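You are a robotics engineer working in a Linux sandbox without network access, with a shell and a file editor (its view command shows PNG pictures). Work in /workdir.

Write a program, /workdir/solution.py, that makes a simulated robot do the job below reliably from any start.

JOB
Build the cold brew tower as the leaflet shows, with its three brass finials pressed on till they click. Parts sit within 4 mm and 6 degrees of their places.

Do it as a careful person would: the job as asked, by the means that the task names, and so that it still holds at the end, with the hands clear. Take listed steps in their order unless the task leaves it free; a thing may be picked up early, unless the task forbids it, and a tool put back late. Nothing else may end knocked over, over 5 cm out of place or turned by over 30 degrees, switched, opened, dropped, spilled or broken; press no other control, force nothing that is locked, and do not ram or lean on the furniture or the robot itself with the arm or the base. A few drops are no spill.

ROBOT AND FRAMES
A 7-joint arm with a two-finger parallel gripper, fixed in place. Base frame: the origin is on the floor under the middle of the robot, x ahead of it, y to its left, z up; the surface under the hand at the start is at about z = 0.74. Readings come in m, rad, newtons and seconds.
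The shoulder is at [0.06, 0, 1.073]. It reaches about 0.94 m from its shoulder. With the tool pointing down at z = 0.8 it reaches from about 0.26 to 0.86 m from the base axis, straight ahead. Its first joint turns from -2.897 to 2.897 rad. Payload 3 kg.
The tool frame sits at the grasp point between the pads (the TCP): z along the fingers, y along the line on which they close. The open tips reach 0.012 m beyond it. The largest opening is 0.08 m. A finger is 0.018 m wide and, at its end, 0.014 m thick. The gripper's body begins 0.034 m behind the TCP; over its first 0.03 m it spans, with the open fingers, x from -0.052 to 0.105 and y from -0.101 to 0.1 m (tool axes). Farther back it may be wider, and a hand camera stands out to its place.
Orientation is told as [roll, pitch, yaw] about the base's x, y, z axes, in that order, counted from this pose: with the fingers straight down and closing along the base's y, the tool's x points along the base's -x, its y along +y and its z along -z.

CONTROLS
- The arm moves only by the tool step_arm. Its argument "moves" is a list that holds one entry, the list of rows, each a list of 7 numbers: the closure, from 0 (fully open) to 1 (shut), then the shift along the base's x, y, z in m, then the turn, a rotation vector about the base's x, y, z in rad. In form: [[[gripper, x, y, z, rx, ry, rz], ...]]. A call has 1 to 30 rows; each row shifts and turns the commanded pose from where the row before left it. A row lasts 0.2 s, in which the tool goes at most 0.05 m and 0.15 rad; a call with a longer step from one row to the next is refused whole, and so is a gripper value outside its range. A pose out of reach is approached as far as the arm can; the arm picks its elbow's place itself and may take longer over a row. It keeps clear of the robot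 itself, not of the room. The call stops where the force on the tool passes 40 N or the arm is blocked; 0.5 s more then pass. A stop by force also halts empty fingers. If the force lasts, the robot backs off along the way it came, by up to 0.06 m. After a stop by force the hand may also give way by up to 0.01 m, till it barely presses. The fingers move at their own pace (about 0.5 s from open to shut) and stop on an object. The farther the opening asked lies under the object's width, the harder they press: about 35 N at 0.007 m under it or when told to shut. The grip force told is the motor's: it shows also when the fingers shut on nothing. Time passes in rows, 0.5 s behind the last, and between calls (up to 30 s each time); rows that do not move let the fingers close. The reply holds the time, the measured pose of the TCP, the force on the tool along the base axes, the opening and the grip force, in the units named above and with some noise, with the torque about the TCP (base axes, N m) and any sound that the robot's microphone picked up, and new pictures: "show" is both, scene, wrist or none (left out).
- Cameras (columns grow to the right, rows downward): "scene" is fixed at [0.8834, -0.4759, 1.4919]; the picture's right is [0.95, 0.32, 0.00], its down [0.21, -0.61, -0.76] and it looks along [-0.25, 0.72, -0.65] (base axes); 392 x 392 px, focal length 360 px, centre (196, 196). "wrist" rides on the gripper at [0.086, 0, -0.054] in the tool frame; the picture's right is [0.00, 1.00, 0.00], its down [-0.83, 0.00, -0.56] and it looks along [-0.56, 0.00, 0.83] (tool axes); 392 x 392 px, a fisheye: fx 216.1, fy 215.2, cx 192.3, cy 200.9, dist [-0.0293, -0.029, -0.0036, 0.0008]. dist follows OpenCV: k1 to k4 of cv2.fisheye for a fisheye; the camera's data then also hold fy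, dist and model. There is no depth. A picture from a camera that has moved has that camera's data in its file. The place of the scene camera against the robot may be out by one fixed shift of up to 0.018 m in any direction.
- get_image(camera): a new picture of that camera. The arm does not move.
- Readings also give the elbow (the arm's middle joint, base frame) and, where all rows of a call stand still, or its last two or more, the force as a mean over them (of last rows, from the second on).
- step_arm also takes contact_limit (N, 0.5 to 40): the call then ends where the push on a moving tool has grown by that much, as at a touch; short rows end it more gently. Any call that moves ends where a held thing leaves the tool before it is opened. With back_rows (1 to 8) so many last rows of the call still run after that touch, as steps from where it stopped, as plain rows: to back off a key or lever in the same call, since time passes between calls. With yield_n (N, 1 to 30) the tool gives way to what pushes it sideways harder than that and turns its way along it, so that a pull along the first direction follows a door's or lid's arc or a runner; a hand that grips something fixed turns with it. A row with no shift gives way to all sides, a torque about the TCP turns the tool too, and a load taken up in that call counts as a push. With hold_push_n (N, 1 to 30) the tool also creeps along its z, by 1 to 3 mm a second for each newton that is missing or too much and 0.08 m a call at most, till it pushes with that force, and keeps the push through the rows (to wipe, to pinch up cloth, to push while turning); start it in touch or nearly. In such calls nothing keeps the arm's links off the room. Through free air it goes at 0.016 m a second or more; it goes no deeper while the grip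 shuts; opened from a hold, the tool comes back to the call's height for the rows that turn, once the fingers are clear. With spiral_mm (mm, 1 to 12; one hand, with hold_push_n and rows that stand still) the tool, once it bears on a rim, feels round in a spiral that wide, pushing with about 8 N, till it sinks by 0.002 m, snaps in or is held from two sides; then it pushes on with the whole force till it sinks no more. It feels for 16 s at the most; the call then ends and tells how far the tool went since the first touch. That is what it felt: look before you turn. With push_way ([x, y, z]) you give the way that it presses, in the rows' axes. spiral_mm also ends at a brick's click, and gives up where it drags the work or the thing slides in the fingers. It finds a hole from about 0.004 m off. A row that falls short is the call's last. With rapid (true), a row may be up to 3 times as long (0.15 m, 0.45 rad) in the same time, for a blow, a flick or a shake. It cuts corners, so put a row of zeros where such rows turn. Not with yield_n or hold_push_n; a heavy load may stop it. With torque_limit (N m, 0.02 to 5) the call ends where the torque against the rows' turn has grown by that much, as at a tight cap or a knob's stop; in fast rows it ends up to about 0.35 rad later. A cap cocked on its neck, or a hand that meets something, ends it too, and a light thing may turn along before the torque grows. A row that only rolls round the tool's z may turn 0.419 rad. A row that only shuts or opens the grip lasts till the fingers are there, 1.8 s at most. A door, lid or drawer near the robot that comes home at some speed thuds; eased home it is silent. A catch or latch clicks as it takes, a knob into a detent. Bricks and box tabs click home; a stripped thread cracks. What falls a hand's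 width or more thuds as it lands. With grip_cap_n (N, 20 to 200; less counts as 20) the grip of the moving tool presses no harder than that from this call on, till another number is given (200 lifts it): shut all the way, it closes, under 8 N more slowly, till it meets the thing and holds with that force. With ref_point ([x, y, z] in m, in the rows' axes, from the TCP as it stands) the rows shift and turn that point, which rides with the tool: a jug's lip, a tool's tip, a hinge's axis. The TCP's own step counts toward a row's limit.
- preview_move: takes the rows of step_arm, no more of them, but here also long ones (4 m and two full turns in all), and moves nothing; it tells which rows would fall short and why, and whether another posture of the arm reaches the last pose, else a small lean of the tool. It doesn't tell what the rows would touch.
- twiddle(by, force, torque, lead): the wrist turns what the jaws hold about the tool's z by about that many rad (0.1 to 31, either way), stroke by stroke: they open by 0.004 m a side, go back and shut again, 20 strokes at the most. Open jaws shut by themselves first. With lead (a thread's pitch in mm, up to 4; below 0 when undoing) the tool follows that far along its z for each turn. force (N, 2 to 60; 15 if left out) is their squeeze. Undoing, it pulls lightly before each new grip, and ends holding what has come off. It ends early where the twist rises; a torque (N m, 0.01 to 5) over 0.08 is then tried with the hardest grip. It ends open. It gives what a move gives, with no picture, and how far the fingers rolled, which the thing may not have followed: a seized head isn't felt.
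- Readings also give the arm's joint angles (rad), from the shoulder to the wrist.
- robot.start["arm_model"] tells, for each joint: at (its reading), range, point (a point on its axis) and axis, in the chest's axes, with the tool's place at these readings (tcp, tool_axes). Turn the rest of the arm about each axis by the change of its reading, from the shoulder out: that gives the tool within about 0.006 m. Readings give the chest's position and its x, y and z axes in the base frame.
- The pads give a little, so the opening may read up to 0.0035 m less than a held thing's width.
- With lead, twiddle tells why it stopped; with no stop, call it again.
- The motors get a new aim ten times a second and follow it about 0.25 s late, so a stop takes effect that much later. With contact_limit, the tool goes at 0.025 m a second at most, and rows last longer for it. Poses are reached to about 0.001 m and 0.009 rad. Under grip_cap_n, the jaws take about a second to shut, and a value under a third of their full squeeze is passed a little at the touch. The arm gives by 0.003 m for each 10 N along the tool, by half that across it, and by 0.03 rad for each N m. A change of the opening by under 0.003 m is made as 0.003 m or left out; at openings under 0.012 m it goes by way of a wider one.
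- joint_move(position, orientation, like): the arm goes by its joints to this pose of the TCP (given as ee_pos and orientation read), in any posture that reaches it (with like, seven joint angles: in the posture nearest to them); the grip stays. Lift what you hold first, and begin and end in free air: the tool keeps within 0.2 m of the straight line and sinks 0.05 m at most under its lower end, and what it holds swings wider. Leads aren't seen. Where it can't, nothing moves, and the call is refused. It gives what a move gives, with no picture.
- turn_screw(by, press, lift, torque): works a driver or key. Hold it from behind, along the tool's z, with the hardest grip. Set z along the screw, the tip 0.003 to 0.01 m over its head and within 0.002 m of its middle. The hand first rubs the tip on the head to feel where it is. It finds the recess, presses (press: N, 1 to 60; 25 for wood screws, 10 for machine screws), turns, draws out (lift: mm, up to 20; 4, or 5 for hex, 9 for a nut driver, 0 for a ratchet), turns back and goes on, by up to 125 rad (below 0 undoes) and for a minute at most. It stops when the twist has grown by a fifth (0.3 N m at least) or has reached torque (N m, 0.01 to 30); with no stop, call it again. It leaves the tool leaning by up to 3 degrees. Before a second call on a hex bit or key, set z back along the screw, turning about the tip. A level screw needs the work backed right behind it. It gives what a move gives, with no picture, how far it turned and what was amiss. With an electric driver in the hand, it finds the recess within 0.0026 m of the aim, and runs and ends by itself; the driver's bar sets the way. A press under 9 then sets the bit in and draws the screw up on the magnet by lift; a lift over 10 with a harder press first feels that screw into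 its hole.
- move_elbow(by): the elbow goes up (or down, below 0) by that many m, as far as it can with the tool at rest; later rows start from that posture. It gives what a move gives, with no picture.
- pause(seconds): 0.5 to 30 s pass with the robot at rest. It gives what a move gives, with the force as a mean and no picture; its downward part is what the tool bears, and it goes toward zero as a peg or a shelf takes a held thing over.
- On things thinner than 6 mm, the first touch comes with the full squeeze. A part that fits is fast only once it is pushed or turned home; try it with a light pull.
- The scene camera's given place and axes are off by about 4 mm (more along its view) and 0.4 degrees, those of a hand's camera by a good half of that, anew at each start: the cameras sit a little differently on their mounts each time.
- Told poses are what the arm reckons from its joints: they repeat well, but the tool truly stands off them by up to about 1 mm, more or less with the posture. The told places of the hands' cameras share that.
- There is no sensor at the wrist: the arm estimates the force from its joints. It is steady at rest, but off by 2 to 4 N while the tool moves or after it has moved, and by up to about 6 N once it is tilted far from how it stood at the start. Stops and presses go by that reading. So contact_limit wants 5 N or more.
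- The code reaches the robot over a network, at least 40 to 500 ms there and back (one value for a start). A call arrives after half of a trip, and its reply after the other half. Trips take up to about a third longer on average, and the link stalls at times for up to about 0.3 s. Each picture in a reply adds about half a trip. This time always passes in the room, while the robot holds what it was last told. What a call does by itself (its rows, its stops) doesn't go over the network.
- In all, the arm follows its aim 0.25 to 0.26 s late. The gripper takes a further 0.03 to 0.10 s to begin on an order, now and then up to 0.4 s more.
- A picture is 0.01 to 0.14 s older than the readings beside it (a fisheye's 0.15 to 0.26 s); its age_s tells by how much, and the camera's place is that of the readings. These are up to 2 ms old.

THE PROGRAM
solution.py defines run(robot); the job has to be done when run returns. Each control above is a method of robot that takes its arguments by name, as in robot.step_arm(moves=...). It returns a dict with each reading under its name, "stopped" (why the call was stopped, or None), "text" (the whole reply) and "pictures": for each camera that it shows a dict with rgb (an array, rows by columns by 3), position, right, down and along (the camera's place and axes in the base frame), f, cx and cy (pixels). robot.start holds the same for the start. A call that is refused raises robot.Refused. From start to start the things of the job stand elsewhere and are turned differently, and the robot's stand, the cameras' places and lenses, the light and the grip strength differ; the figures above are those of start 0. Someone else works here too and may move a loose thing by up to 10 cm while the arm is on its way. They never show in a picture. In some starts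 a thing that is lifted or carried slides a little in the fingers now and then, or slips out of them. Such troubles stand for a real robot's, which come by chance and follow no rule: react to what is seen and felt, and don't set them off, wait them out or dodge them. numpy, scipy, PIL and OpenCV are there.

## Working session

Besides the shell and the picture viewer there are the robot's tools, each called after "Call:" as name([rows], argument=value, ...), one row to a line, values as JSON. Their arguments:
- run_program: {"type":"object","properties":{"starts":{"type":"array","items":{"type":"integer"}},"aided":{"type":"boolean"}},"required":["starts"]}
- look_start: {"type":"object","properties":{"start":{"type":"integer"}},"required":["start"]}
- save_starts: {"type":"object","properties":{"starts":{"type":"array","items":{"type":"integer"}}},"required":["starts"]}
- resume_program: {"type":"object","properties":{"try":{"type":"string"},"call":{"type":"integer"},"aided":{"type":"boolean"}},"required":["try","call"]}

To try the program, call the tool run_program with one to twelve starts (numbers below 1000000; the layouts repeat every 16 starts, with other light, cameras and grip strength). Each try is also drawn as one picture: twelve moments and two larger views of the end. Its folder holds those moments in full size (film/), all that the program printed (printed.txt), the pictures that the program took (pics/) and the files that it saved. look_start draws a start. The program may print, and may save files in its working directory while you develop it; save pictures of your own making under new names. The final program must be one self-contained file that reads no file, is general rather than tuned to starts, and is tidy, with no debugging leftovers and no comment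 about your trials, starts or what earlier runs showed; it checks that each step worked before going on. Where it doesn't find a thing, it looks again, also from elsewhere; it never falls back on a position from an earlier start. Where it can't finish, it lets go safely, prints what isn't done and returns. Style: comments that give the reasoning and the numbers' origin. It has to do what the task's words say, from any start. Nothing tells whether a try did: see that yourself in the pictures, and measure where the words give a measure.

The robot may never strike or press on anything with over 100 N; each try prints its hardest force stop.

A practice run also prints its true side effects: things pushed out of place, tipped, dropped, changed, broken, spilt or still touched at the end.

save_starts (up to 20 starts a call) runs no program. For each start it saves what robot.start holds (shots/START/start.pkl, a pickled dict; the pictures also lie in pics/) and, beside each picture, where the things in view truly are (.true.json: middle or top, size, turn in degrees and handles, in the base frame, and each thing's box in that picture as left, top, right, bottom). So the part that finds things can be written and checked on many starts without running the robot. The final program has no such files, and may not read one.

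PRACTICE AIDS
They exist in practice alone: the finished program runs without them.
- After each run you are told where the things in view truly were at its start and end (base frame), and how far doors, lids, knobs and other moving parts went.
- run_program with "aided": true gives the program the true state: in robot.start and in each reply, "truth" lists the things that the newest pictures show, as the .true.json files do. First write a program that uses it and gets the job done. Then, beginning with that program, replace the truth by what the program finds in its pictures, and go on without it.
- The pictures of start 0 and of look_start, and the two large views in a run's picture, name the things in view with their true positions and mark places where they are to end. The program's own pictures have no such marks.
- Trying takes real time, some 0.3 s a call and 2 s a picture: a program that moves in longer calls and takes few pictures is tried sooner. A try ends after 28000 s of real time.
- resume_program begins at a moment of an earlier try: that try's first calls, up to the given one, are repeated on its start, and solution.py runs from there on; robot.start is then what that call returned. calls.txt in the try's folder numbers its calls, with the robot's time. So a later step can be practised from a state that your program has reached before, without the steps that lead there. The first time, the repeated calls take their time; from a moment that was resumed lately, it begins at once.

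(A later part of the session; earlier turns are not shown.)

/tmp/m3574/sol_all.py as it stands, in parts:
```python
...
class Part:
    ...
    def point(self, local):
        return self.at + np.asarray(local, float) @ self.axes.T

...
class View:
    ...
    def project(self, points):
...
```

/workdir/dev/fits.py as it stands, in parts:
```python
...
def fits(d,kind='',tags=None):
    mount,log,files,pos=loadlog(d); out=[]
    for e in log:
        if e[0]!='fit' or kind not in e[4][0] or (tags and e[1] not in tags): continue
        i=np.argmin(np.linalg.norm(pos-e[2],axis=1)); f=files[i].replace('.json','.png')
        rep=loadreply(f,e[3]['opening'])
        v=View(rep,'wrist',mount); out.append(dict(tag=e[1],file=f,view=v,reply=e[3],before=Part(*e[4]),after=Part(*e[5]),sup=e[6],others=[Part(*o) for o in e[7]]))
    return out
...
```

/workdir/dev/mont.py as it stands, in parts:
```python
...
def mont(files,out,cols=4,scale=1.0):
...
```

Call:
run_program(starts=[32,33,34,35])

```text
start 32: the program ran to its end; ended at 1016 s after 394 calls; force stops 0; side effects: none; picture: runs/023_start32/film.png
truly, at the start (base frame, m): round tower base middle [0.605, 0.228, 0.753], turned -60.0 degrees; long walnut post middle [0.5, 0.581, 0.829], turned -7.0 degrees; short beech post middle [0.518, 0.528, 0.825], turned -7.0 degrees; long walnut post middle [0.55, 0.574, 0.829], turned -7.0 degrees; short beech post middle [0.568, 0.521, 0.825], turned -7.0 degrees; long walnut post middle [0.599, 0.568, 0.829], turned -7.0 degrees; short beech post middle [0.618, 0.515, 0.825], turned -7.0 degrees; three-armed shelf middle [0.415, 0.35, 0.746], turned -26.0 degrees; three-armed shelf middle [0.219, 0.493, 0.746], turned 25.0 degrees; cork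 coaster middle [0.483, 0.075, 0.748], turned 148.0 degrees; straight glass carafe middle [0.815, 0.061, 0.776], turned 33.0 degrees; white drip lid middle [0.61, -0.087, 0.748], turned 27.0 degrees; short grounds glass middle [0.697, -0.054, 0.768], turned -25.0 degrees; stemmed steel filter middle [0.941, 0.035, 0.78], turned -149.0 degrees; red shower lid middle [0.75, 0.127, 0.748], turned 10.0 degrees; tall water glass middle [0.815, -0.056, 0.777], turned 59.0 degrees
truly, at the end (base frame, m): round tower base middle [0.605, 0.228, 0.753], turned -60.0 degrees; long walnut post middle [0.605, 0.16, 0.831], turned -43.0 degrees; short beech post middle [0.606, 0.16, 0.959], turned -39.0 degrees; long walnut post middle [0.546, 0.262, 0.831], turned -7.0 degrees; short beech post middle [0.546, 0.262, 0.959], turned -15.0 degrees; long walnut post middle [0.663, 0.263, 0.831], turned -9.0 degrees; short beech post middle [0.663, 0.263, 0.959], turned -16.0 degrees; three-armed shelf middle [0.619, 0.237, 0.892], turned -59.0 degrees; three-armed shelf middle [0.619, 0.237, 1.004], turned -59.0 degrees; cork coaster middle [0.605, 0.229, 0.77], turned 171.0 degrees; straight glass carafe middle [0.605, 0.229, 0.81], turned 60.0 degrees; white drip lid middle [0.605, 0.23, 0.848], turned 68.0 degrees; short grounds glass middle [0.603, 0.229, 0.906], turned 2.0 degrees; stemmed steel filter middle [0.604, 0.229, 0.923], turned -99.0 degrees; red shower lid middle [0.604, 0.23, 0.936], turned 23.0 degrees; tall water glass middle [0.605, 0.229, 1.027], turned 86.0 degrees
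3 0.7] [-0. -2.  0.]
  898   hand   water glass   sup 0.72 d [ 0.   0.2 -0. ] [ 0.  2. -0.]
  898   hover  shelf         sup 0.62 d [ 0.5 -0.7  0.3] [ 0.  0. 10.]
  907 miss [ 0.297  0.067 23.401] servo 1.1 0.5 0.9 0.6 0.7 0.3
  912 down stopped in row 17: [-0.003  0.367  0.201] [0.2, 1.7, -0.4]
  912   touch  water glass   sup 0.73 d [ 0.1  0.4 -0. ] [ 0.  3. -0.]
  918   placed water glass   sup 0.68 d [0.4 0.3 0.6] [-0.  0.  0.]
  918   free   water glass   sup 0.66 d [0.1 0.2 0.8] [-2.  3. -0.]
  918 === needle (call 354)
  918 plan needle r 0.81 twist 0.00 pitch -0.17
  926   locate needle        sup 0.76 d [-0.6 -1.4 -0.1] [0. 0. 0.]
  932 gripped needle 0.0096 29.1 servo 0.4
  932   ref    needle        sup 0.75 d [0.1 0.7 0.1] [-0. -0. -0.]
  943   hand   needle        sup 0.87 d [2.5 0.1 0. ] [  0. -25.   0.]
  943   hover  water glass   sup 0.60 d [-0.5 -0.6  0.5] [0. 0. 0.]
  948 miss [-0.334 -0.516 72.799] servo 1.1 0.9 0.6
  951 down  [-0.034 -0.216 26.899] [0.1, 0.9, -1.6]
  952   hand   needle        sup 0.71 d [-1.   0.3  0.3] [ 0. 12. -0.]
  952   hover  water glass   sup 0.69 d [0.1 0.5 0.6] [0. 0. 0.]
  956 miss [-0.11  -0.258 17.899] servo 0.9 0.3
  959 down stopped in row 14: [0.39  0.042 0.099] [-0.4, 2.4, -0.3]
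  960   touch  needle        sup 0.59 d [-0.5  0.6 -0. ] [-0.  5. -0.]
  966   placed needle        sup 0.73 d [-0.2  0.4 -0.2] [-1. -0. -0.]
  966   free   needle        sup 0.76 d [-0.   0.1 -1.2] [-5. 10.  0.]
  966 === blue lid (call 375)
  966 plan blue lid r 0.64 twist 0.00 pitch 0.00
  976   locate blue lid      sup 0.62 d [-0.1  0.1 -0.4] [0. 0. 0.]
  983 gripped blue lid 0.0567 29.1 servo 0.9
  983   ref    blue lid      sup 0.68 d [0.2 1.4 0.2] [-0. -2.  0.]
  995   hand   blue lid      sup 0.78 d [ 0.4  0.4 -0.5] [  0. -12.  -0.]
  995   hover  water glass   sup 0.60 d [ 0.3 -0.2  0.6] [0. 0. 0.]
  995   rod    needle        sup 0.65 d [-0.   0.1  0. ] [ 0. -1.  0.]
  997 miss [-0.157  0.07  43.503] servo 0.2
 1000 down  [-0.604  0.611 17.603] [0.0, 2.2, -1.1]
 1001   hand   blue lid      sup 0.73 d [ 0.4  0.5 -0.6] [ -0. -14.   0.]
 1001   hover  water glass   sup 0.66 d [0.1 0.4 0.5] [0. 0. 0.]
 1003 miss [-0.021  0.087  8.203] servo 0.1
 1006 down stopped in row 10: [0.156 0.108 0.003] [-1.8, 1.0, -1.1]
 1007   touch  blue lid      sup 0.74 d [ 0.4  0.5 -0.7] [ 0. -8.  0.]
 1012   placed blue lid      sup 0.79 d [-0.2  0.5 -0.7] [ 0. -0. -0.]
 1012   free   blue lid      sup 0.78 d [ 0.2  0.5 -0.9] [ 1. -7. -0.]

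start 33: the program ran to its end; ended at 524 s after 217 calls; force stops 0; side effects: tower filter is still touched; picture: runs/023_start33/film.png
truly, at the start (base frame, m): round tower base middle [0.546, 0.288, 0.753], turned -135.0 degrees; long walnut post middle [0.368, 0.665, 0.829], turned -7.0 degrees; short beech post middle [0.387, 0.612, 0.825], turned -7.0 degrees; long walnut post middle [0.418, 0.659, 0.829], turned -7.0 degrees; short beech post middle [0.436, 0.606, 0.825], turned -7.0 degrees; long walnut post middle [0.467, 0.652, 0.829], turned -7.0 degrees; short beech post middle [0.486, 0.6, 0.825], turned -7.0 degrees; three-armed shelf middle [0.308, 0.355, 0.746], turned -22.0 degrees; three-armed shelf middle [0.127, 0.516, 0.746], turned 93.0 degrees; cork coaster middle [0.42, 0.11, 0.748], turned -54.0 degrees; straight glass carafe middle [0.437, 0.204, 0.776], turned -40.0 degrees; white drip lid middle [0.739, -0.136, 0.748], turned -124.0 degrees; short grounds glass middle [0.536, 0.046, 0.768], turned 60.0 degrees; stemmed steel filter middle [0.787, 0.171, 0.78], turned 58.0 degrees; red shower lid middle [0.682, 0.018, 0.748], turned -52.0 degrees; tall water glass middle [0.706, 0.408, 0.777], turned -105.0 degrees
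truly, at the end (base frame, m): round tower base middle [0.546, 0.288, 0.753], turned -135.0 degrees; long walnut post middle [0.48, 0.27, 0.831], turned -35.0 degrees; short beech post middle [0.387, 0.612, 0.825], turned -7.0 degrees; long walnut post middle [0.563, 0.353, 0.831], turned -4.0 degrees; short beech post middle [0.436, 0.606, 0.825], turned -7.0 degrees; long walnut post middle [0.593, 0.239, 0.831], turned -12.0 degrees; three-armed shelf middle [0.55, 0.304, 0.892], turned -15.0 degrees; three-armed shelf middle [0.127, 0.516, 0.746], turned 93.0 degrees; cork coaster middle [0.546, 0.286, 0.77], turned 76.0 degrees; straight glass carafe middle [0.545, 0.285, 0.81], turned 8.0 degrees; white drip lid middle [0.545, 0.284, 0.848], turned -36.0 degrees; short grounds glass middle [0.549, 0.284, 0.913], turned 85.0 degrees; stemmed steel filter middle [0.757, 0.164, 0.776], turned 36.0 degrees; red shower lid middle [0.682, 0.018, 0.748], turned -52.0 degrees; tall water glass middle [0.287, 0.506, 0.778], turned -71.0 degrees; blue water lid middle [0.706, 0.224, 0.748], turned -51.0 degrees
   sup 0.43 d [-0.5 -0.3  0.7] [0. 0. 1.]
  452 miss [ 0.267 -0.108 23.302] servo 0.6 0.3
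  456 down stopped in row 18: [ 0.244 -0.069  0.302] [0.2, -0.9, 0.2]
  457   touch  grounds glass sup 0.73 d [-1.2 -0.7 -0.3] [0. 3. 0.]
  462   placed grounds glass sup 0.66 d [-1.2 -0.6  0.6] [-0. -1. -0.]
  462   free   grounds glass sup 0.66 d [-0.8 -0.7  0.5] [-1. -7. -0.]
  462 elbow [0.96, 0.183, -0.438, 2.131, 0.101, 0.841, -0.072]
  464 === filter (call 183)
  464 plan filter r 0.75 twist 0.00 pitch 0.00
  469   locate filter        sup 0.73 d [-0.4 -0.6 -0.1] [0. 0. 0.]
  469   beside blue lid      sup 0.71 d [ 0.5  0.8 -0.3] [0. 0. 0.]
  475 gripped filter 0.0073 23.1 servo 0.3
  475   ref    filter        sup 0.72 d [ 0.  -1.   0.3] [-0. -1. -0.]
  483   hand   filter        sup 0.44 d [-9.3 -0.5 -1.6] [  0. 133.   0.]
  483   hover  grounds glass sup 0.53 d [-0.  -0.3  0.3] [0. 0. 0.]
  486 miss [-0.486 -0.311 53.701] servo 1.2 0.6
  489 down stopped in row 9:  [ 0.114  0.389 33.801] [0.2, -1.4, 0.7]
  489   touch  filter        sup 0.35 d [-0.1 -0.9 -1.1] [0. 8. 0.]
  492   hand   filter        sup 0.52 d [-8.3 -0.9 -4.7] [  0. 117.  -0.]
  492 SLID [ 8.25  -0.847  4.755] 0.2646105
  492   hover  grounds glass sup 0.54 d [0.2 0.2 0.4] [0. 0. 0.]
  496 miss [ 0.068 -0.069 54.192] servo 0.8 0.8 0.1
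  498 down  [-0.008  0.161 28.689] [0.7, -0.7, 0.8]
  499   hand   filter        sup 0.42 d [-2.1 -0.4  0.2] [ 0. 24.  0.]
  499   hover  grounds glass sup 0.55 d [ 0.7 -0.2  0.6] [0. 0. 0.]
filter: stopped in row 3: the force on the tool changed by as much as was asked; the commanded pose now lies on the row's line, as far along as the tool got
  506   hand   filter        sup 0.39 d [-14.   -0.1 -10.7] [  0. 183.  -0.]
  508 miss [-0.981  0.521  3.686]
  510 down  [-0.947  0.175 -6.013] [-1.1, -0.7, 2.5]
  511   touch  filter        sup 0.26 d [ 0.2  0.1 -1.1] [-0. -1. -0.]
filter: nothing bears the filter
  513   hand   filter        sup 0.24 d [-0.3  0.1  0.5] [0. 5. 0.]
  514 miss [-1.033  0.455  3.287]
  516 down  [-0.7   -0.091 -5.511] [0.1, -1.1, 0.4]
  517   touch  filter        sup 0.26 d [0.  0.2 0.2] [0. 1. 0.]
filter: nothing bears the filter
  519   hand   filter        sup 0.30 d [-25.2   0.4  -7.3] [  0. 331.  -0.]
  521 miss [-0.633  0.055  3.587]
  523 down  [-0.581  0.821 -5.714] [0.3, -1.3, 2.7]
  524   touch  filter        sup 0.30 d [ 2.   0.  -0.7] [ -0. -25.  -0.]
filter: nothing bears the filter
Not finished: the filter is not in place

start 34: the program ran to its end; ended at 828 s after 300 calls; force stops 0; side effects: tower shelf0 is still touched; picture: runs/023_start34/film.png
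truly, at the start (base frame, m): round tower base middle [0.519, 0.288, 0.753], turned -54.0 degrees; long walnut post middle [0.538, 0.714, 0.829], turned -63.0 degrees; short beech post middle [0.505, 0.67, 0.825], turned -63.0 degrees; long walnut post middle [0.56, 0.67, 0.829], turned -63.0 degrees; short beech post middle [0.527, 0.625, 0.825], turned -63.0 degrees; long walnut post middle [0.583, 0.625, 0.829], turned -63.0 degrees; short beech post middle [0.55, 0.58, 0.825], turned -63.0 degrees; three-armed shelf middle [0.34, 0.452, 0.746], turned -51.0 degrees; three-armed shelf middle [0.153, 0.63, 0.746], turned 90.0 degrees; cork coaster middle [0.617, 0.089, 0.748], turned -31.0 degrees; straight glass carafe middle [0.743, 0.229, 0.776], turned 93.0 degrees; white drip lid middle [0.725, -0.008, 0.748], turned -163.0 degrees; short grounds glass middle [0.536, 0.045, 0.768], turned -50.0 degrees; stemmed steel filter middle [0.591, -0.047, 0.78], turned -123.0 degrees; red shower lid middle [0.442, 0.095, 0.748], turned -20.0 degrees; tall water glass middle [0.887, 0.202, 0.777], turned -87.0 degrees
truly, at the end (base frame, m): round tower base middle [0.519, 0.288, 0.753], turned -54.0 degrees; long walnut post middle [0.525, 0.22, 0.831], turned -94.0 degrees; short beech post middle [0.457, 0.316, 0.959], turned -98.0 degrees; short beech post middle [0.575, 0.328, 0.959], turned -103.0 degrees; three-armed shelf middle [0.535, 0.298, 1.014], turned -54.0 degrees; cork coaster middle [0.52, 0.287, 0.77], turned 17.0 degrees; tall water glass middle [0.781, 0.108, 0.778], turned -92.0 degrees; brass valve needle middle [0.605, 0.581, 0.798], turned -63.0 degrees; brass finial middle [0.421, 0.182, 0.752], turned 63.0 degrees; brass finial middle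 [0.559, 0.138, 0.752], turned -135.0 degrees; tower leaflet middle [0.946, 0.379, 0.873], turned -42.0 degrees
0.75 d [-0.2 -0.2  0.5] [ 0. -2. -0.]
  799   hand   shelf         sup 0.79 d [ 0.   0.2 -0.1] [ 0. -0. -0.]
  799   hover  beech post    sup 0.69 d [ 0.1 -0.5 -0. ] [0. 0. 0.]
  799   hover  beech post    sup 0.60 d [-0.3  0.1 -0. ] [0. 0. 0.]
  802 miss [ 0.157 -0.007 25.153] servo 0.4 0.2
  807 down stopped in row 17: [0.757 0.493 0.053] [1.9, 0.6, -0.2]
  808   touch  shelf         sup 0.75 d [-0.2  0.1  0. ] [-0. -0. -0.]
  813   placed shelf         sup 0.84 d [-0.4  0.1  0.9] [ 1. -1.  2.]
  813   free   shelf         sup 0.84 d [-0.4  0.   0.9] [ 5. -2.  3.]
  813 === finial 1 (call 296)
  813 plan finial r 0.52 twist -0.70 pitch 0.00
  820   !! stopped in row 26: the arm was blocked (forearm on something outside); the commanded pose is now the measured one {'the forearm leant on something, up to 43 N': '', 'hardest press of base, trunk or arm so far': '40 N', 'stops so far': 1} [ 0.6   0.5  -0.43  2.06  0.35  0.63  0.37]
finial 1: stopped in row 26: the arm was blocked (forearm on something outside); the commanded pose is now the measured one
  820 plan finial r 0.52 twist -0.70 pitch 0.00
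  823   !! stopped in row 4: the arm was blocked (forearm on something outside); the commanded pose is now the measured one {'the forearm leant on something, up to 43 N': '', 'hardest press of base, trunk or arm so far': '41 N', 'stops so far': 2} [ 0.6   0.5  -0.42  2.07  0.35  0.62  0.37]
finial 1: stopped in row 4: the arm was blocked (forearm on something outside); the commanded pose is now the measured one
  823 plan finial r 0.52 twist -0.70 pitch 0.00
  825   !! stopped in row 4: the arm was blocked (forearm on something outside); the commanded pose is now the measured one {'the forearm leant on something, up to 42 N': '', 'hardest press of base, trunk or arm so far': '41 N', 'stops so far': 3} [ 0.6   0.5  -0.42  2.07  0.35  0.63  0.36]
finial 1: stopped in row 4: the arm was blocked (forearm on something outside); the commanded pose is now the measured one
  825 plan finial r 0.52 twist -0.70 pitch 0.00
  828   !! stopped in row 4: the arm was blocked (forearm on something outside); the commanded pose is now the measured one {'the forearm leant on something, up to 41 N': '', 'hardest press of base, trunk or arm so far': '41 N', 'stops so far': 4} [ 0.6   0.5  -0.42  2.07  0.34  0.62  0.37]
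finial 1: stopped in row 4: the arm was blocked (forearm on something outside); the commanded pose is now the measured one
Not finished: the finial 1 is not in place

start 35: the program ran to its end; ended at 1078 s after 513 calls; force stops 1, the hardest at 54 N; side effects: none; picture: runs/023_start35/film.png
truly, at the start (base frame, m): round tower base middle [0.575, 0.424, 0.753], turned 51.0 degrees; long walnut post middle [0.34, 0.65, 0.829], turned -23.0 degrees; short beech post middle [0.343, 0.594, 0.825], turned -23.0 degrees; long walnut post middle [0.386, 0.63, 0.829], turned -23.0 degrees; short beech post middle [0.389, 0.575, 0.825], turned -23.0 degrees; long walnut post middle [0.432, 0.611, 0.829], turned -23.0 degrees; short beech post middle [0.435, 0.555, 0.825], turned -23.0 degrees; three-armed shelf middle [0.31, 0.388, 0.746], turned 49.0 degrees; three-armed shelf middle [0.128, 0.513, 0.746], turned -13.0 degrees; cork coaster middle [0.651, -0.117, 0.748], turned -78.0 degrees; straight glass carafe middle [0.665, 0.0, 0.776], turned -168.0 degrees; white drip lid middle [0.537, 0.036, 0.748], turned -150.0 degrees; short grounds glass middle [0.686, 0.092, 0.768], turned -45.0 degrees; stemmed steel filter middle [0.61, 0.116, 0.78], turned 12.0 degrees; red shower lid middle [0.355, 0.202, 0.748], turned -132.0 degrees; tall water glass middle [0.729, 0.167, 0.777], turned 69.0 degrees
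truly, at the end (base frame, m): round tower base middle [0.57, 0.393, 0.753], turned 67.0 degrees; long walnut post middle [0.584, 0.321, 0.832], turned -35.0 degrees; short beech post middle [0.56, 0.469, 0.79], turned -6.0 degrees; long walnut post middle [0.509, 0.412, 0.832], turned 78.0 degrees; short beech post middle [0.48, 0.457, 0.886], turned -18.0 degrees; long walnut post middle [0.625, 0.431, 0.831], turned 10.0 degrees; short beech post middle [0.461, 0.408, 0.769], turned -129.0 degrees; three-armed shelf middle [0.475, 0.485, 0.816], turned -148.0 degrees; three-armed shelf middle [0.588, 0.395, 0.893], turned -48.0 degrees; cork coaster middle [0.57, 0.392, 0.77], turned 1.0 degrees; straight glass carafe middle [0.57, 0.391, 0.81], turned -132.0 degrees; white drip lid middle [0.57, 0.392, 0.848], turned -118.0 degrees; short grounds glass middle [0.576, 0.385, 0.907], turned 8.0 degrees; stemmed steel filter middle [0.576, 0.386, 0.924], turned 76.0 degrees; red shower lid middle [0.576, 0.386, 0.937], turned -110.0 degrees; tall water glass middle [0.465, 0.509, 0.796], turned -160.0 degrees
m and 0.017 rad)', 'stops so far': '1, the hardest at 54 N'} [ 0.94  1.29  0.05  0.53 -0.05  1.79  0.01]
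 1049   !! None {'out of reach, approached as far as the arm can': 'row 4 (row 4: the arm is stretched; short by 0.004 m and 0.017 rad)', 'stops so far': '1, the hardest at 54 N'} [ 0.94  1.3   0.03  0.49 -0.03  1.84  0.  ]
 1050   !! None {'stops so far': '1, the hardest at 54 N'} [ 0.94  1.3   0.03  0.49 -0.03  1.84  0.  ]
 1050   placed needle        sup 0.17 d [-0.2 -0.1 -0.1] [-0. -0.  0.]
 1050   free   needle        sup 0.19 d [-0.  -0.2 -0.2] [ -5. -21.   0.]
 1050 plan needle r 0.72 twist 0.00 pitch 0.00
 1053   !! None {'stops so far': '1, the hardest at 54 N'} [ 0.95  0.76  0.    1.46  0.    0.93 -0.  ]
 1053   locate needle        sup 0.17 d [-0.5 -0.5 -0. ] [0. 0. 0.]
 1055   !! None {'stops so far': '1, the hardest at 54 N'} [ 1.03  0.92  0.04  1.05 -0.04  1.18  0.02]
 1055 again rack [0.4  0.6  0.74] 0.77389985
 1055 plan needle r 0.72 twist 0.00 pitch 0.00
 1058   !! None {'stops so far': '1, the hardest at 54 N'} [ 0.94  0.76  0.02  1.45 -0.02  0.93  0.  ]
 1058   locate needle        sup 0.15 d [-0.2 -1.  -0. ] [0. 0. 0.]
 1061   !! None {'stops so far': '1, the hardest at 54 N'} [ 1.02  0.92  0.06  1.05 -0.05  1.18  0.02]
 1061 again rack [0.4  0.6  0.74] 0.77294785
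 1061 plan needle r 0.72 twist 0.00 pitch 0.00
 1064   !! None {'stops so far': '1, the hardest at 54 N'} [ 0.95  0.76  0.01  1.45 -0.01  0.94  0.  ]
 1064   locate needle        sup 0.16 d [-1.3 -2.1 -0. ] [0. 0. 0.]
 1067   !! None {'stops so far': '1, the hardest at 54 N'} [ 1.03  0.92  0.05  1.06 -0.04  1.18  0.02]
 1067 again rack [0.4  0.6  0.74] 0.77410656
 1067 plan needle r 0.72 twist 0.00 pitch 0.00
 1070   !! None {'stops so far': '1, the hardest at 54 N'} [ 0.96  0.76  0.    1.44  0.    0.93 -0.  ]
 1070   locate needle        sup 0.18 d [-1.5 -2.6 -0.1] [0. 0. 0.]
 1072   !! None {'stops so far': '1, the hardest at 54 N'} [ 1.03  0.92  0.04  1.05 -0.03  1.18  0.01]
 1072 again rack [0.4  0.6  0.74] 0.77187705
 1072 plan needle r 0.72 twist 0.00 pitch 0.00
 1075   !! None {'stops so far': '1, the hardest at 54 N'} [ 0.94  0.76  0.02  1.45 -0.02  0.93  0.  ]
 1075   locate needle        sup 0.18 d [-0.4 -0.8 -0. ] [0. 0. 0.]
 1078   !! None {'stops so far': '1, the hardest at 54 N'} [ 1.02  0.92  0.06  1.05 -0.05  1.17  0.02]
 1078 again rack [0.4  0.6  0.74] 0.7726496
needle: the needle was never where it was looked for
Not finished: the needle is not in place
```

```bash
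cd /workdir; grep -v -E "^ *[0-9]+   (beside|free|ref|locate|hover|hand|touch|placed|rod) " runs/023_start35/printed.txt | grep -v "stops so far': '1, the hardest at 54 N'} \[" | cut -c1-260 | grep -v -E "miss|gripped" | head -130
```

```text
   53 calibrated [-0.684 -3.088  0.626 -0.407 -1.501 -3.777  0.631] [0.575 0.424 0.74 ] 0.3652 0.7377335
   53 found rack [0.399 0.596 0.74 ] 0.76
   53 rack 1 0.18019338
   53 rack -1 0.6824127
   53 found shelf [0.123 0.496 0.74 ] 0.99
   53 found shelf [0.323 0.378 0.74 ] 0.98
   53 found red lid [0.355 0.202 0.74 ] 1.0
   53 found blue lid [0.841 0.006 0.74 ] 0.99
   53 found coaster [ 0.651 -0.116  0.74 ] 0.97
   53 found white lid [0.537 0.036 0.74 ] 1.0
   53 found grounds glass [0.687 0.092 0.74 ] 1.81
   53 found water glass [0.729 0.168 0.74 ] 0.93
   53 found carafe [ 0.665 -0.     0.74 ] 1.44
   53 found filter [0.611 0.116 0.74 ] 1.0
   53 found finial [0.455 0.25  0.74 ] 0.95
   53 found finial [0.543 0.256 0.74 ] 0.94
   53 found finial [0.559 0.19  0.74 ] 0.94
   98 calibrated [-1.333 -3.159  1.148 -1.226 -2.469 -4.553  0.142] [0.574 0.424 0.74 ] 0.3659 0.8177984
   98 === walnut post 1 (call 22)
   98 plan walnut post r 0.72 twist -0.70 pitch 0.00
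  135 down stopped in row 14: [-0.38   0.629  0.006] [-1.6, 0.9, 0.0]
  142 === walnut post 2 (call 41)
  142 plan walnut post r 0.71 twist -0.87 pitch 0.00
  169 down stopped in row 15: [-0.048  0.102  0.   ] [0.2, 0.1, 0.9]
  175 === walnut post 3 (call 56)
  175 plan walnut post r 0.71 twist 0.00 pitch 0.00
  206 down stopped in row 15: [0.75  0.276 0.   ] [-1.7, -0.1, 0.3]
  212 === coaster (call 72)
  212 plan coaster r 0.60 twist -0.52 pitch 0.00
  246 down  [ 0.134 -0.445 15.398] [-2.7, -1.3, -0.1]
  254 down stopped in row 8:  [ 0.406 -0.045  0.098] [-0.4, -1.6, 1.1]
  262 === carafe (call 94)
  262 plan carafe r 0.60 twist 0.00 pitch 0.00
  291 down  [ 0.795  0.296 15.915] [0.5, -0.4, -1.0]
  301 down stopped in row 9:  [ 0.289  0.194 -0.285] [0.7, -0.1, 1.5]
  307 === white lid (call 115)
  307 plan white lid r 0.48 twist 0.00 pitch 0.00
  334 down  [ 0.404  0.606 14.807] [0.0, -1.1, -1.2]
  340 down stopped in row 10: [ 0.711  0.399 -0.1  ] [-0.6, 0.2, -0.2]
  345 === lower shelf (call 133)
  345 plan shelf r 0.50 twist -0.10 pitch 0.00
  378 down stopped in row 20: [-0.105  0.404  0.153] [-0.5, -0.6, 0.0]
  384 === grounds glass (call 149)
  384 plan grounds glass r 0.63 twist 0.17 pitch 0.00
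  416 down stopped in row 17: [0.265 0.032 0.099] [0.3, 1.0, -0.1]
  422 === filter (call 166)
  422 plan filter r 0.56 twist 0.00 pitch 0.00
  447 down  [ 0.016 -0.874 29.102] [-0.6, 0.7, -0.8]
  457 down stopped in row 16: [0.038 0.118 0.202] [0.3, 0.9, 0.5]
  462 === red lid (call 185)
  462 plan red lid r 0.36 twist 0.00 pitch 0.00
  487 down  [ 0.248  0.666 17.401] [0.8, -0.2, 0.0]
  492 down stopped in row 9:  [ 0.064 -0.186  0.301] [-0.8, -1.8, -0.3]
  498 === beech post 1 (call 202)
  498 plan beech post r 0.67 twist -0.70 pitch 0.00
  526 down stopped in row 14: [ 0.057 -0.078 -0.1  ] [1.0, -0.8, -1.4]
  532 === beech post 2 (call 218)
  532 plan beech post r 0.66 twist -0.70 pitch 0.00
  564 down stopped in row 14: [-0.136  0.142 -0.101] [-2.6, -1.3, 0.4]
  570 === beech post 3 (call 237)
  570 plan beech post r 0.66 twist 0.00 pitch 0.00
  606 down stopped in row 14: [0.459 0.226 0.101] [-1.0, -0.8, 1.1]
  612 === upper shelf (call 257)
  612 plan shelf r 0.46 twist -0.56 pitch 0.00
  642 down stopped in row 19: [0.322 0.323 0.317] [-1.0, 0.8, -1.0]
  647 === finial 1 (call 273)
  647 plan finial r 0.47 twist 0.00 pitch 0.00
  670 SLID [ 0.445  0.566 -0.616] 0.5015326
  678 down stopped in row 12: [-0.173  0.199  1.808] [-3.1, 0.3, 0.8]
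  680 pushed [0.028 0.588 1.311] [-3.3, 0.1, 9.6]
  684   !! None {'heard': 'snap'} [ 0.46  0.63  0.28  1.32 -0.18  1.18  0.09]
  684 pressed [ 0.86   1.491 -0.887] [-3.0, -0.2, 28.0] 1
  685   pushed finial        sup 0.42 d [0.  0.1 1.4] [-0.  1. -0.]
  685 SLID [-0.091  0.136 -1.361] 0.07918861
  692 === finial 2 (call 294)
  692 plan finial r 0.55 twist 0.00 pitch 0.00
  720 down stopped in row 13: [0.635 0.055 1.399] [-1.1, -1.9, 1.7]
  723   !! None {'heard': 'snap'} [ 0.48  0.39  0.37  1.69 -0.16  1.08  0.1 ]
  723 pressed [ 1.342  1.139 -1.9  ] [-4.0, -3.2, 28.0] 2
  724   pushed finial        sup 0.58 d [-0.1  0.3  2.1] [-0.  3.  0.]
  724 SLID [ 0.107  0.319 -2.103] 0.17572697
  731 elbow [0.471, 0.354, 0.375, 1.623, -0.138, 1.194, 0.087]
  733 === finial 3 (call 314)
  733 plan finial r 0.53 twist 0.00 pitch 0.00
  765 down stopped in row 11: [-0.188  0.058  0.9  ] [-1.7, 1.0, 0.9]
  768   !! None {'heard': 'snap'} [ 0.33  0.26  0.31  1.87 -0.09  1.    0.06]
  768 pressed [ 1.905  1.058 -1.402] [-2.4, 0.8, 26.6] 3
  769   pushed finial        sup 0.37 d [0.3 0.1 1.7] [-0. -8. -0.]
  776 === water glass (call 335)
  776 plan water glass r 0.69 twist 0.00 pitch 0.00
  811 down stopped in row 17: [0.352 0.586 0.097] [0.1, 1.3, 0.0]
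  817 === needle (call 354)
  817 plan needle r 0.73 twist 0.00 pitch 0.00
  836 SLID [-7.761  0.798 -0.371] 0.5242484
  841 down  [ 0.312 -0.012 26.808] [-0.7, -1.3, 0.1]
  846 down stopped in row 8:  [ 0.028  0.239 13.608] [-1.7, 0.6, -0.7]
  848 pushed [ 0.277  0.561 13.41 ] [-2.3, 0.2, 9.0]
  856 down stopped in row 9:  [ 0.381 -0.375 13.708] [0.3, -0.3, -1.8]
  859 pushed [ 0.752 -0.1   13.509] [0.0, -0.6, 9.3]
  870 down stopped in row 7:  [ 0.839  0.548 13.404] [-1.9, 0.6, -0.4]
  873 pushed [ 1.261  0.932 13.307] [-2.3, 0.3, 9.2]
  881 down stopped in row 9:  [ 0.067 -0.379 13.712] [-3.6, 0.6, -1.5]
  883 pushed [ 0.215 -0.056 13.516] [-4.0, 0.2, 9.6]
  891 down stopped in row 8:  [-0.04   0.758 13.405] [-0.5, -0.5, -1.0]
  894 pushed [ 0.408  1.28  13.207] [-1.1, -0.9, 10.2]
  902 down stopped in row 7:  [ 0.275 -0.755 13.405] [-1.2, 0.9, 0.8]
  904 pushed [ 0.323 -0.533 13.307] [-1.6, 0.4, 8.3]
  914 down stopped in row 8:  [-0.97   0.197 13.808] [-0.2, -0.6, -0.7]
  916 pushed [-0.62   0.518 13.61 ] [-0.3, -1.0, 9.1]
  926 down stopped in row 8:  [ 1.269  0.074 13.408] [-1.8, 0.0, 0.0]
  928 pushed [ 1.517  0.397 13.31 ] [-2.2, -0.6, 9.7]
  936 down stopped in row 9:  [ 1.192  1.602 13.507] [-1.7, 0.0, -0.2]
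  939 pushed [ 1.562  1.777 13.406] [-1.9, -0.5, 9.5]
  954 down stopped in row 7:  [-1.139 -1.432 13.504] [-0.6, -0.8, 0.2]
  956 pushed [-0.83  -1.084 13.404] [-1.0, -1.3, 9.8]
  964 down stopped in row 7:  [ 0.048  2.288 13.609] [-1.3, 1.3, 1.0]
  966 pushed [ 0.419  2.461 13.411] [-1.8, 1.0, 9.0]
  974 down stopped in row 8:  [ 0.513 -1.089 13.611] [-2.7, -0.9, -0.6]
  977 pushed [ 1.093 -0.849 13.419] [-3.1, -0.9, 10.5]
  985 down stopped in row 8:  [-1.529  0.829 13.606] [-2.3, 0.0, -0.4]
  987 pushed [-1.159  1.004 13.406] [-2.7, -0.4, 9.2]
 1003 down stopped in row 8:  [ 1.276 -0.451 13.605] [-0.5, -0.3, 0.6]
 1005 pushed [ 1.746 -0.176 13.405] [-0.9, -0.7, 10.2]
needle: the needle does not go in
needle: stopped in row 17: the force on the tool passed its limit at 54 N (the readings are from after the stop); the commanded pose is now the measured one
 1016 SLID [-29.955   1.755  -8.5  ] 0.24260464
 1022 down  [ 1.071 -1.499 -4.684] [-2.5, -2.4, -2.0]
needle: nothing bears the needle
 1026 SLID [-14.837   0.541 -11.568] 0.61413264
 1039 down stopped in row 24: [ 0.105 -0.591  2.198] [-1.6, -2.1, 1.6]
```

View /workdir/runs/023_start35/film.png

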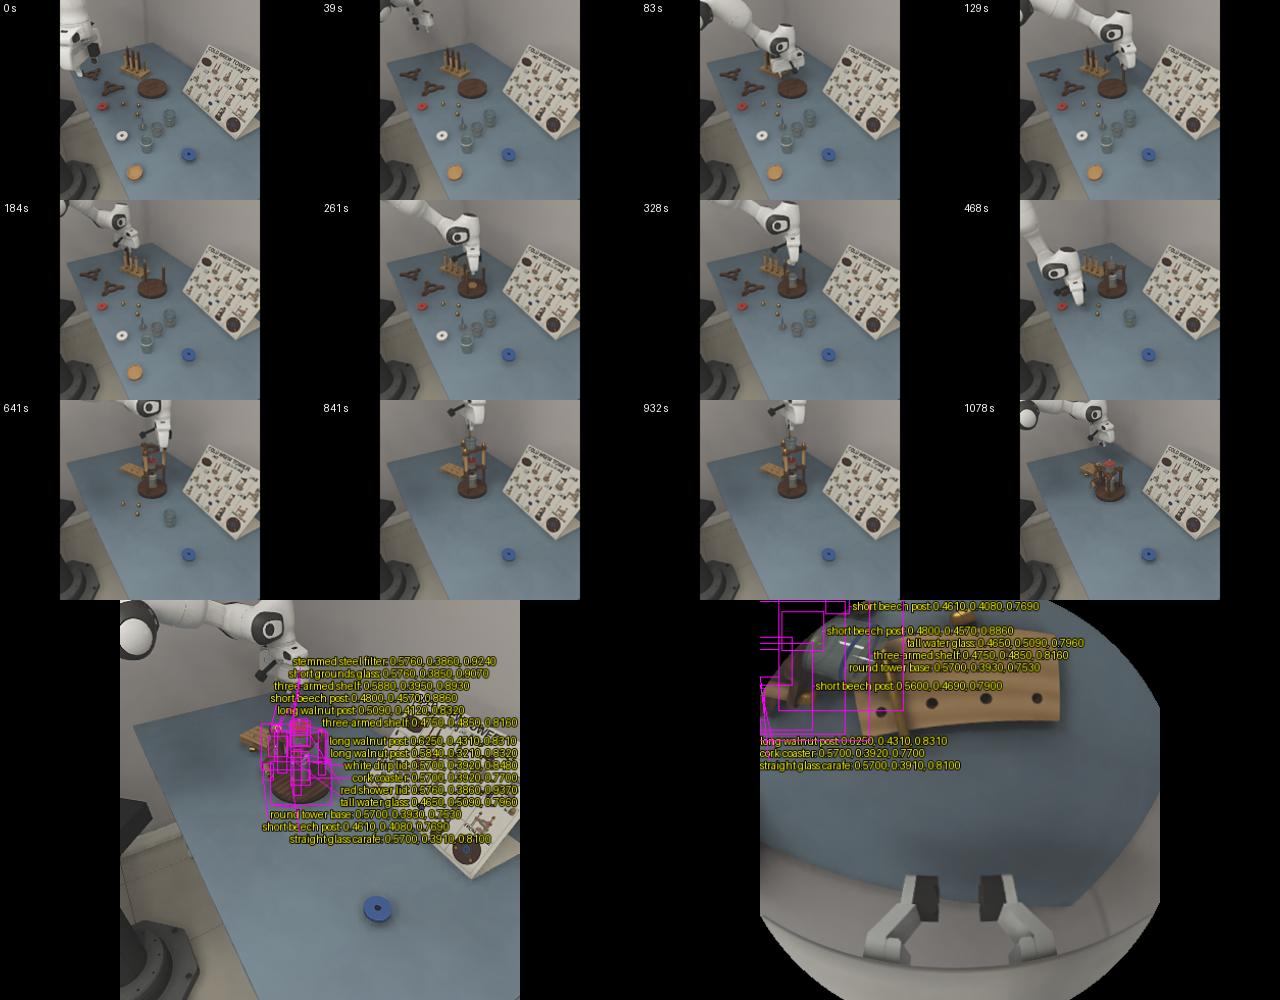

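```bash
cd /workdir && sed -n '/=== needle/,+22p' runs/023_start35/printed.txt | cut -c1-200; python3 dev/fits.py runs/023_start35 needle ref,hand,touch 240 0:6; cp /tmp/f.png /tmp/f1.png; python3 dev/fits.py runs/023_start33 filter ref,hand,touch 240 0:6
```

```text
  817 === needle (call 354)
  817 plan needle r 0.73 twist 0.00 pitch 0.00
  823   locate needle        sup 0.62 d [-1.1 -1.7 -0.1] [0. 0. 0.]
  828 gripped needle 0.0095 34.1 servo 0.6
  828   ref    needle        sup 0.63 d [0.1 0.7 0.1] [-0.  0.  0.]
  836   hand   needle        sup 0.72 d [7.8 0.8 0.4] [  0. -79.   0.]
  836 SLID [-7.761  0.798 -0.371] 0.5242484
  836   hover  water glass   sup 0.59 d [ 0.2 -0.3  0.2] [0. 0. 0.]
  838 miss [-0.136  0.165 72.905] servo 0.2
  841 down  [ 0.312 -0.012 26.808] [-0.7, -1.3, 0.1]
  842   hand   needle        sup 0.73 d [1.3 0.1 0.1] [  0. -12.   0.]
  842   hover  water glass   sup 0.65 d [-0.2  0.1  0.6] [0. 0. 0.]
  844 miss [-0.072  0.139 18.308] servo 0.2
  846 down stopped in row 8:  [ 0.028  0.239 13.608] [-1.7, 0.6, -0.7]
  848 pushed [ 0.277  0.561 13.41 ] [-2.3, 0.2, 9.0]
  849   touch  needle        sup 0.69 d [-2.5 -0.1 -0. ] [ 0. 25.  0.]
  852   hand   needle        sup 0.73 d [ 1.5  0.1 -0.4] [ -0. -14.   0.]
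  852   hover  water glass   sup 0.64 d [-0.2 -0.   0.4] [0. 0. 0.]
  854 miss [ 0.033 -0.098 18.605] servo 0.1
  856 down stopped in row 9:  [ 0.381 -0.375 13.708] [0.3, -0.3, -1.8]
  859 pushed [ 0.752 -0.1   13.509] [0.0, -0.6, 9.3]
  860   touch  needle        sup 0.66 d [-1.8 -0.   0.1] [-0. 19.  0.]
  863   hand   needle        sup 0.71 d [-1.   0.   0.1] [-0. 11. -0.]
6
6
```

View /tmp/f1.png

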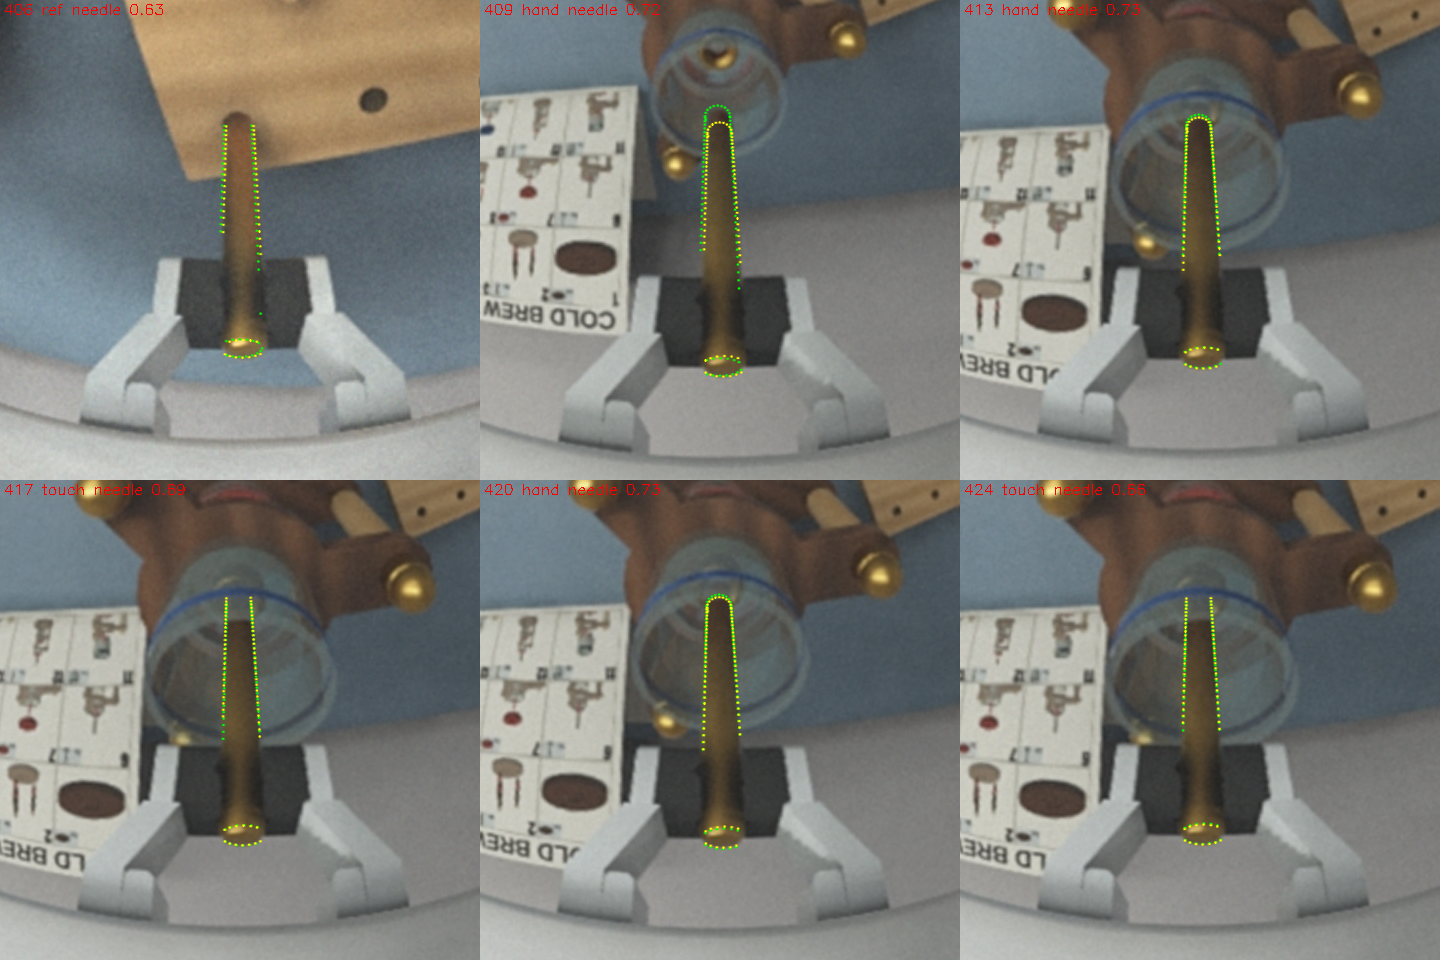

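View /tmp/f.png

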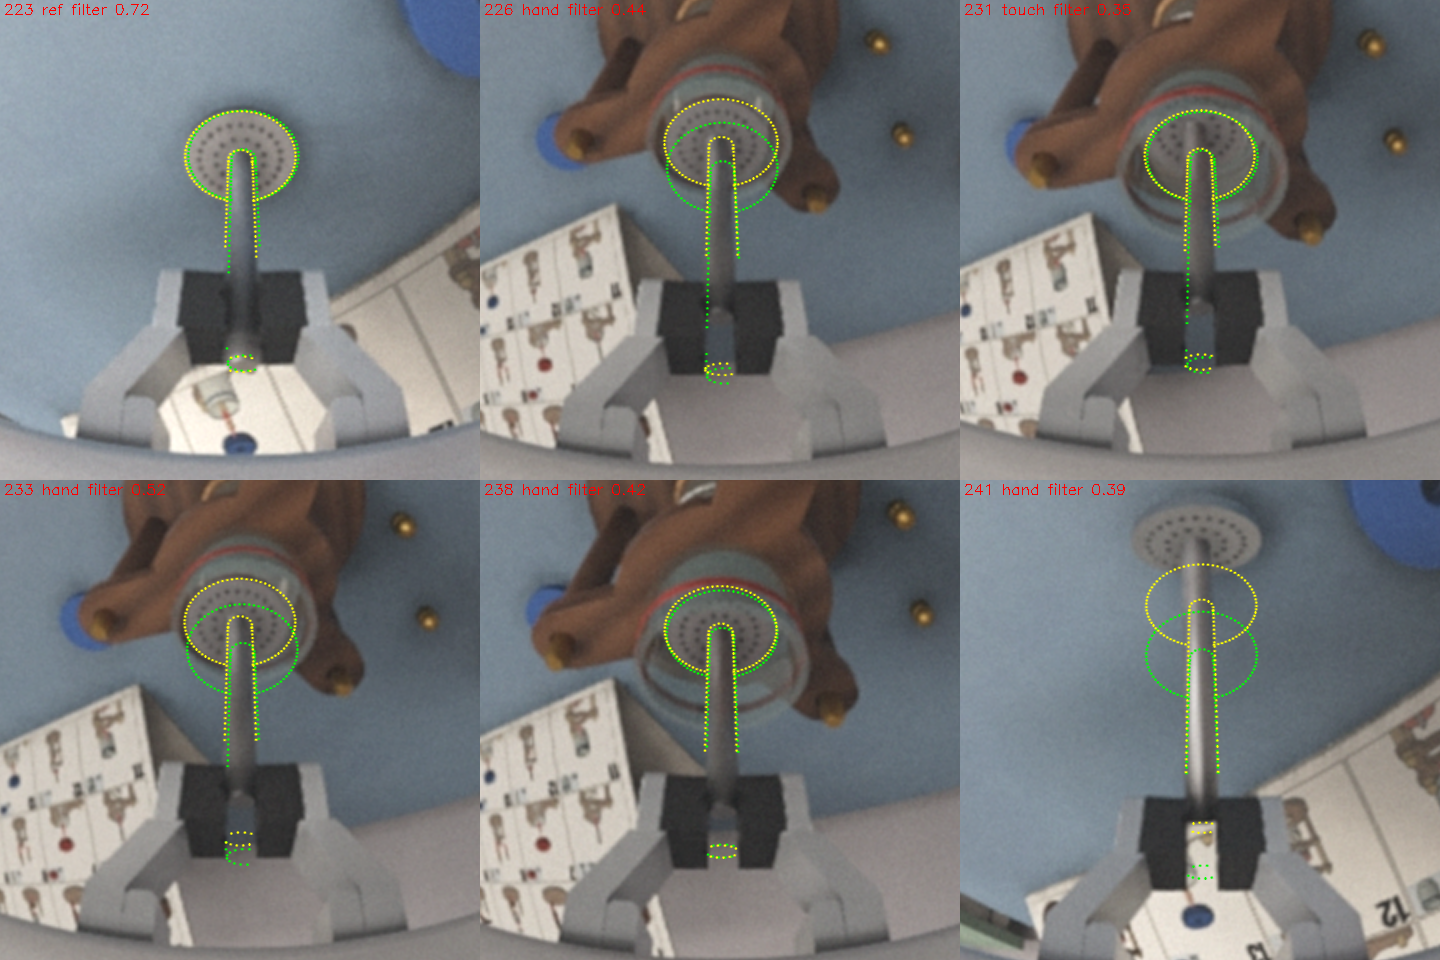

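```bash
cd /workdir
cat > /tmp/a.py <<'E'
import sys; sys.path.insert(0,'/workdir/dev')
from fits import *
ims=[]
for run in ('runs/022_start24','runs/023_start32','runs/023_start35'):
    F=fits(run,'needle',['hand'])[:2]
    for f in F:
        v=f['view']; p=f['before']; uv=v.project(p.at[None])[0]; a=(uv-[25,20]).astype(int)
        im=v.rgb[a[1]:a[1]+60,a[0]:a[0]+50,::-1]; im=(im*min(3,220/im.max())).clip(0,255).astype(np.uint8)
        im=cv2.resize(im,None,fx=5,fy=5,interpolation=cv2.INTER_CUBIC)
        for z in (0,.01,.02):
            q=(v.project(p.point([[0,0,z]]))[0]-a+.5)*5; cv2.circle(im,tuple(q.astype(int)),2,(0,255,0),-1)
        ims.append(im)
mont(ims,'/tmp/f.png',6)
E
python3 /tmp/a.py; python3 - <<'E'
import pickle,numpy as np
np.set_printoptions(suppress=True,precision=3,linewidth=170)
s=pickle.load(open('/workdir/shots/0/start.pkl','rb')); print(s['arm_model'])
E
```

```text
{'at': [1.38422, -0.1768, 0.00698, 2.2595, 0.00122, 1.05889, 1.38963], 'range': [[-2.86234, 2.86234], [-1.72788, 1.72788], [-2.86234, 2.86234], [0.10472, 3.03687], [-2.86234, 2.86234], [-0.57596, 3.12414], [-3.64774, 2.07694]], 'point': [[0.06, 0.0, 0.0], [0.06, 0.0, 0.0], [0.0497, -0.0546, 0.3111], [0.0642, 0.0253, 0.3256], [0.1314, 0.3944, 0.2094], [0.1314, 0.3944, 0.2094], [0.1472, 0.481, 0.1024]], 'axis': [[0.0, 0.0, 1.0], [-0.9826, 0.1856, 0.0], [-0.0326, -0.1728, 0.9844], [-0.9839, 0.1787, -0.0012], [0.1564, 0.8576, -0.4899], [-0.9838, 0.1793, -0.0002], [0.0002, -0.0002, -1.0]], 'slides': [False, False, False, False, False, False, False], 'tcp': [0.1472, 0.481, 0.0024], 'tool_axes': [[-1.0, -0.0009, -0.0002], [-0.0009, 1.0, -0.0002], [0.0002, -0.0002, -1.0]]}
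```

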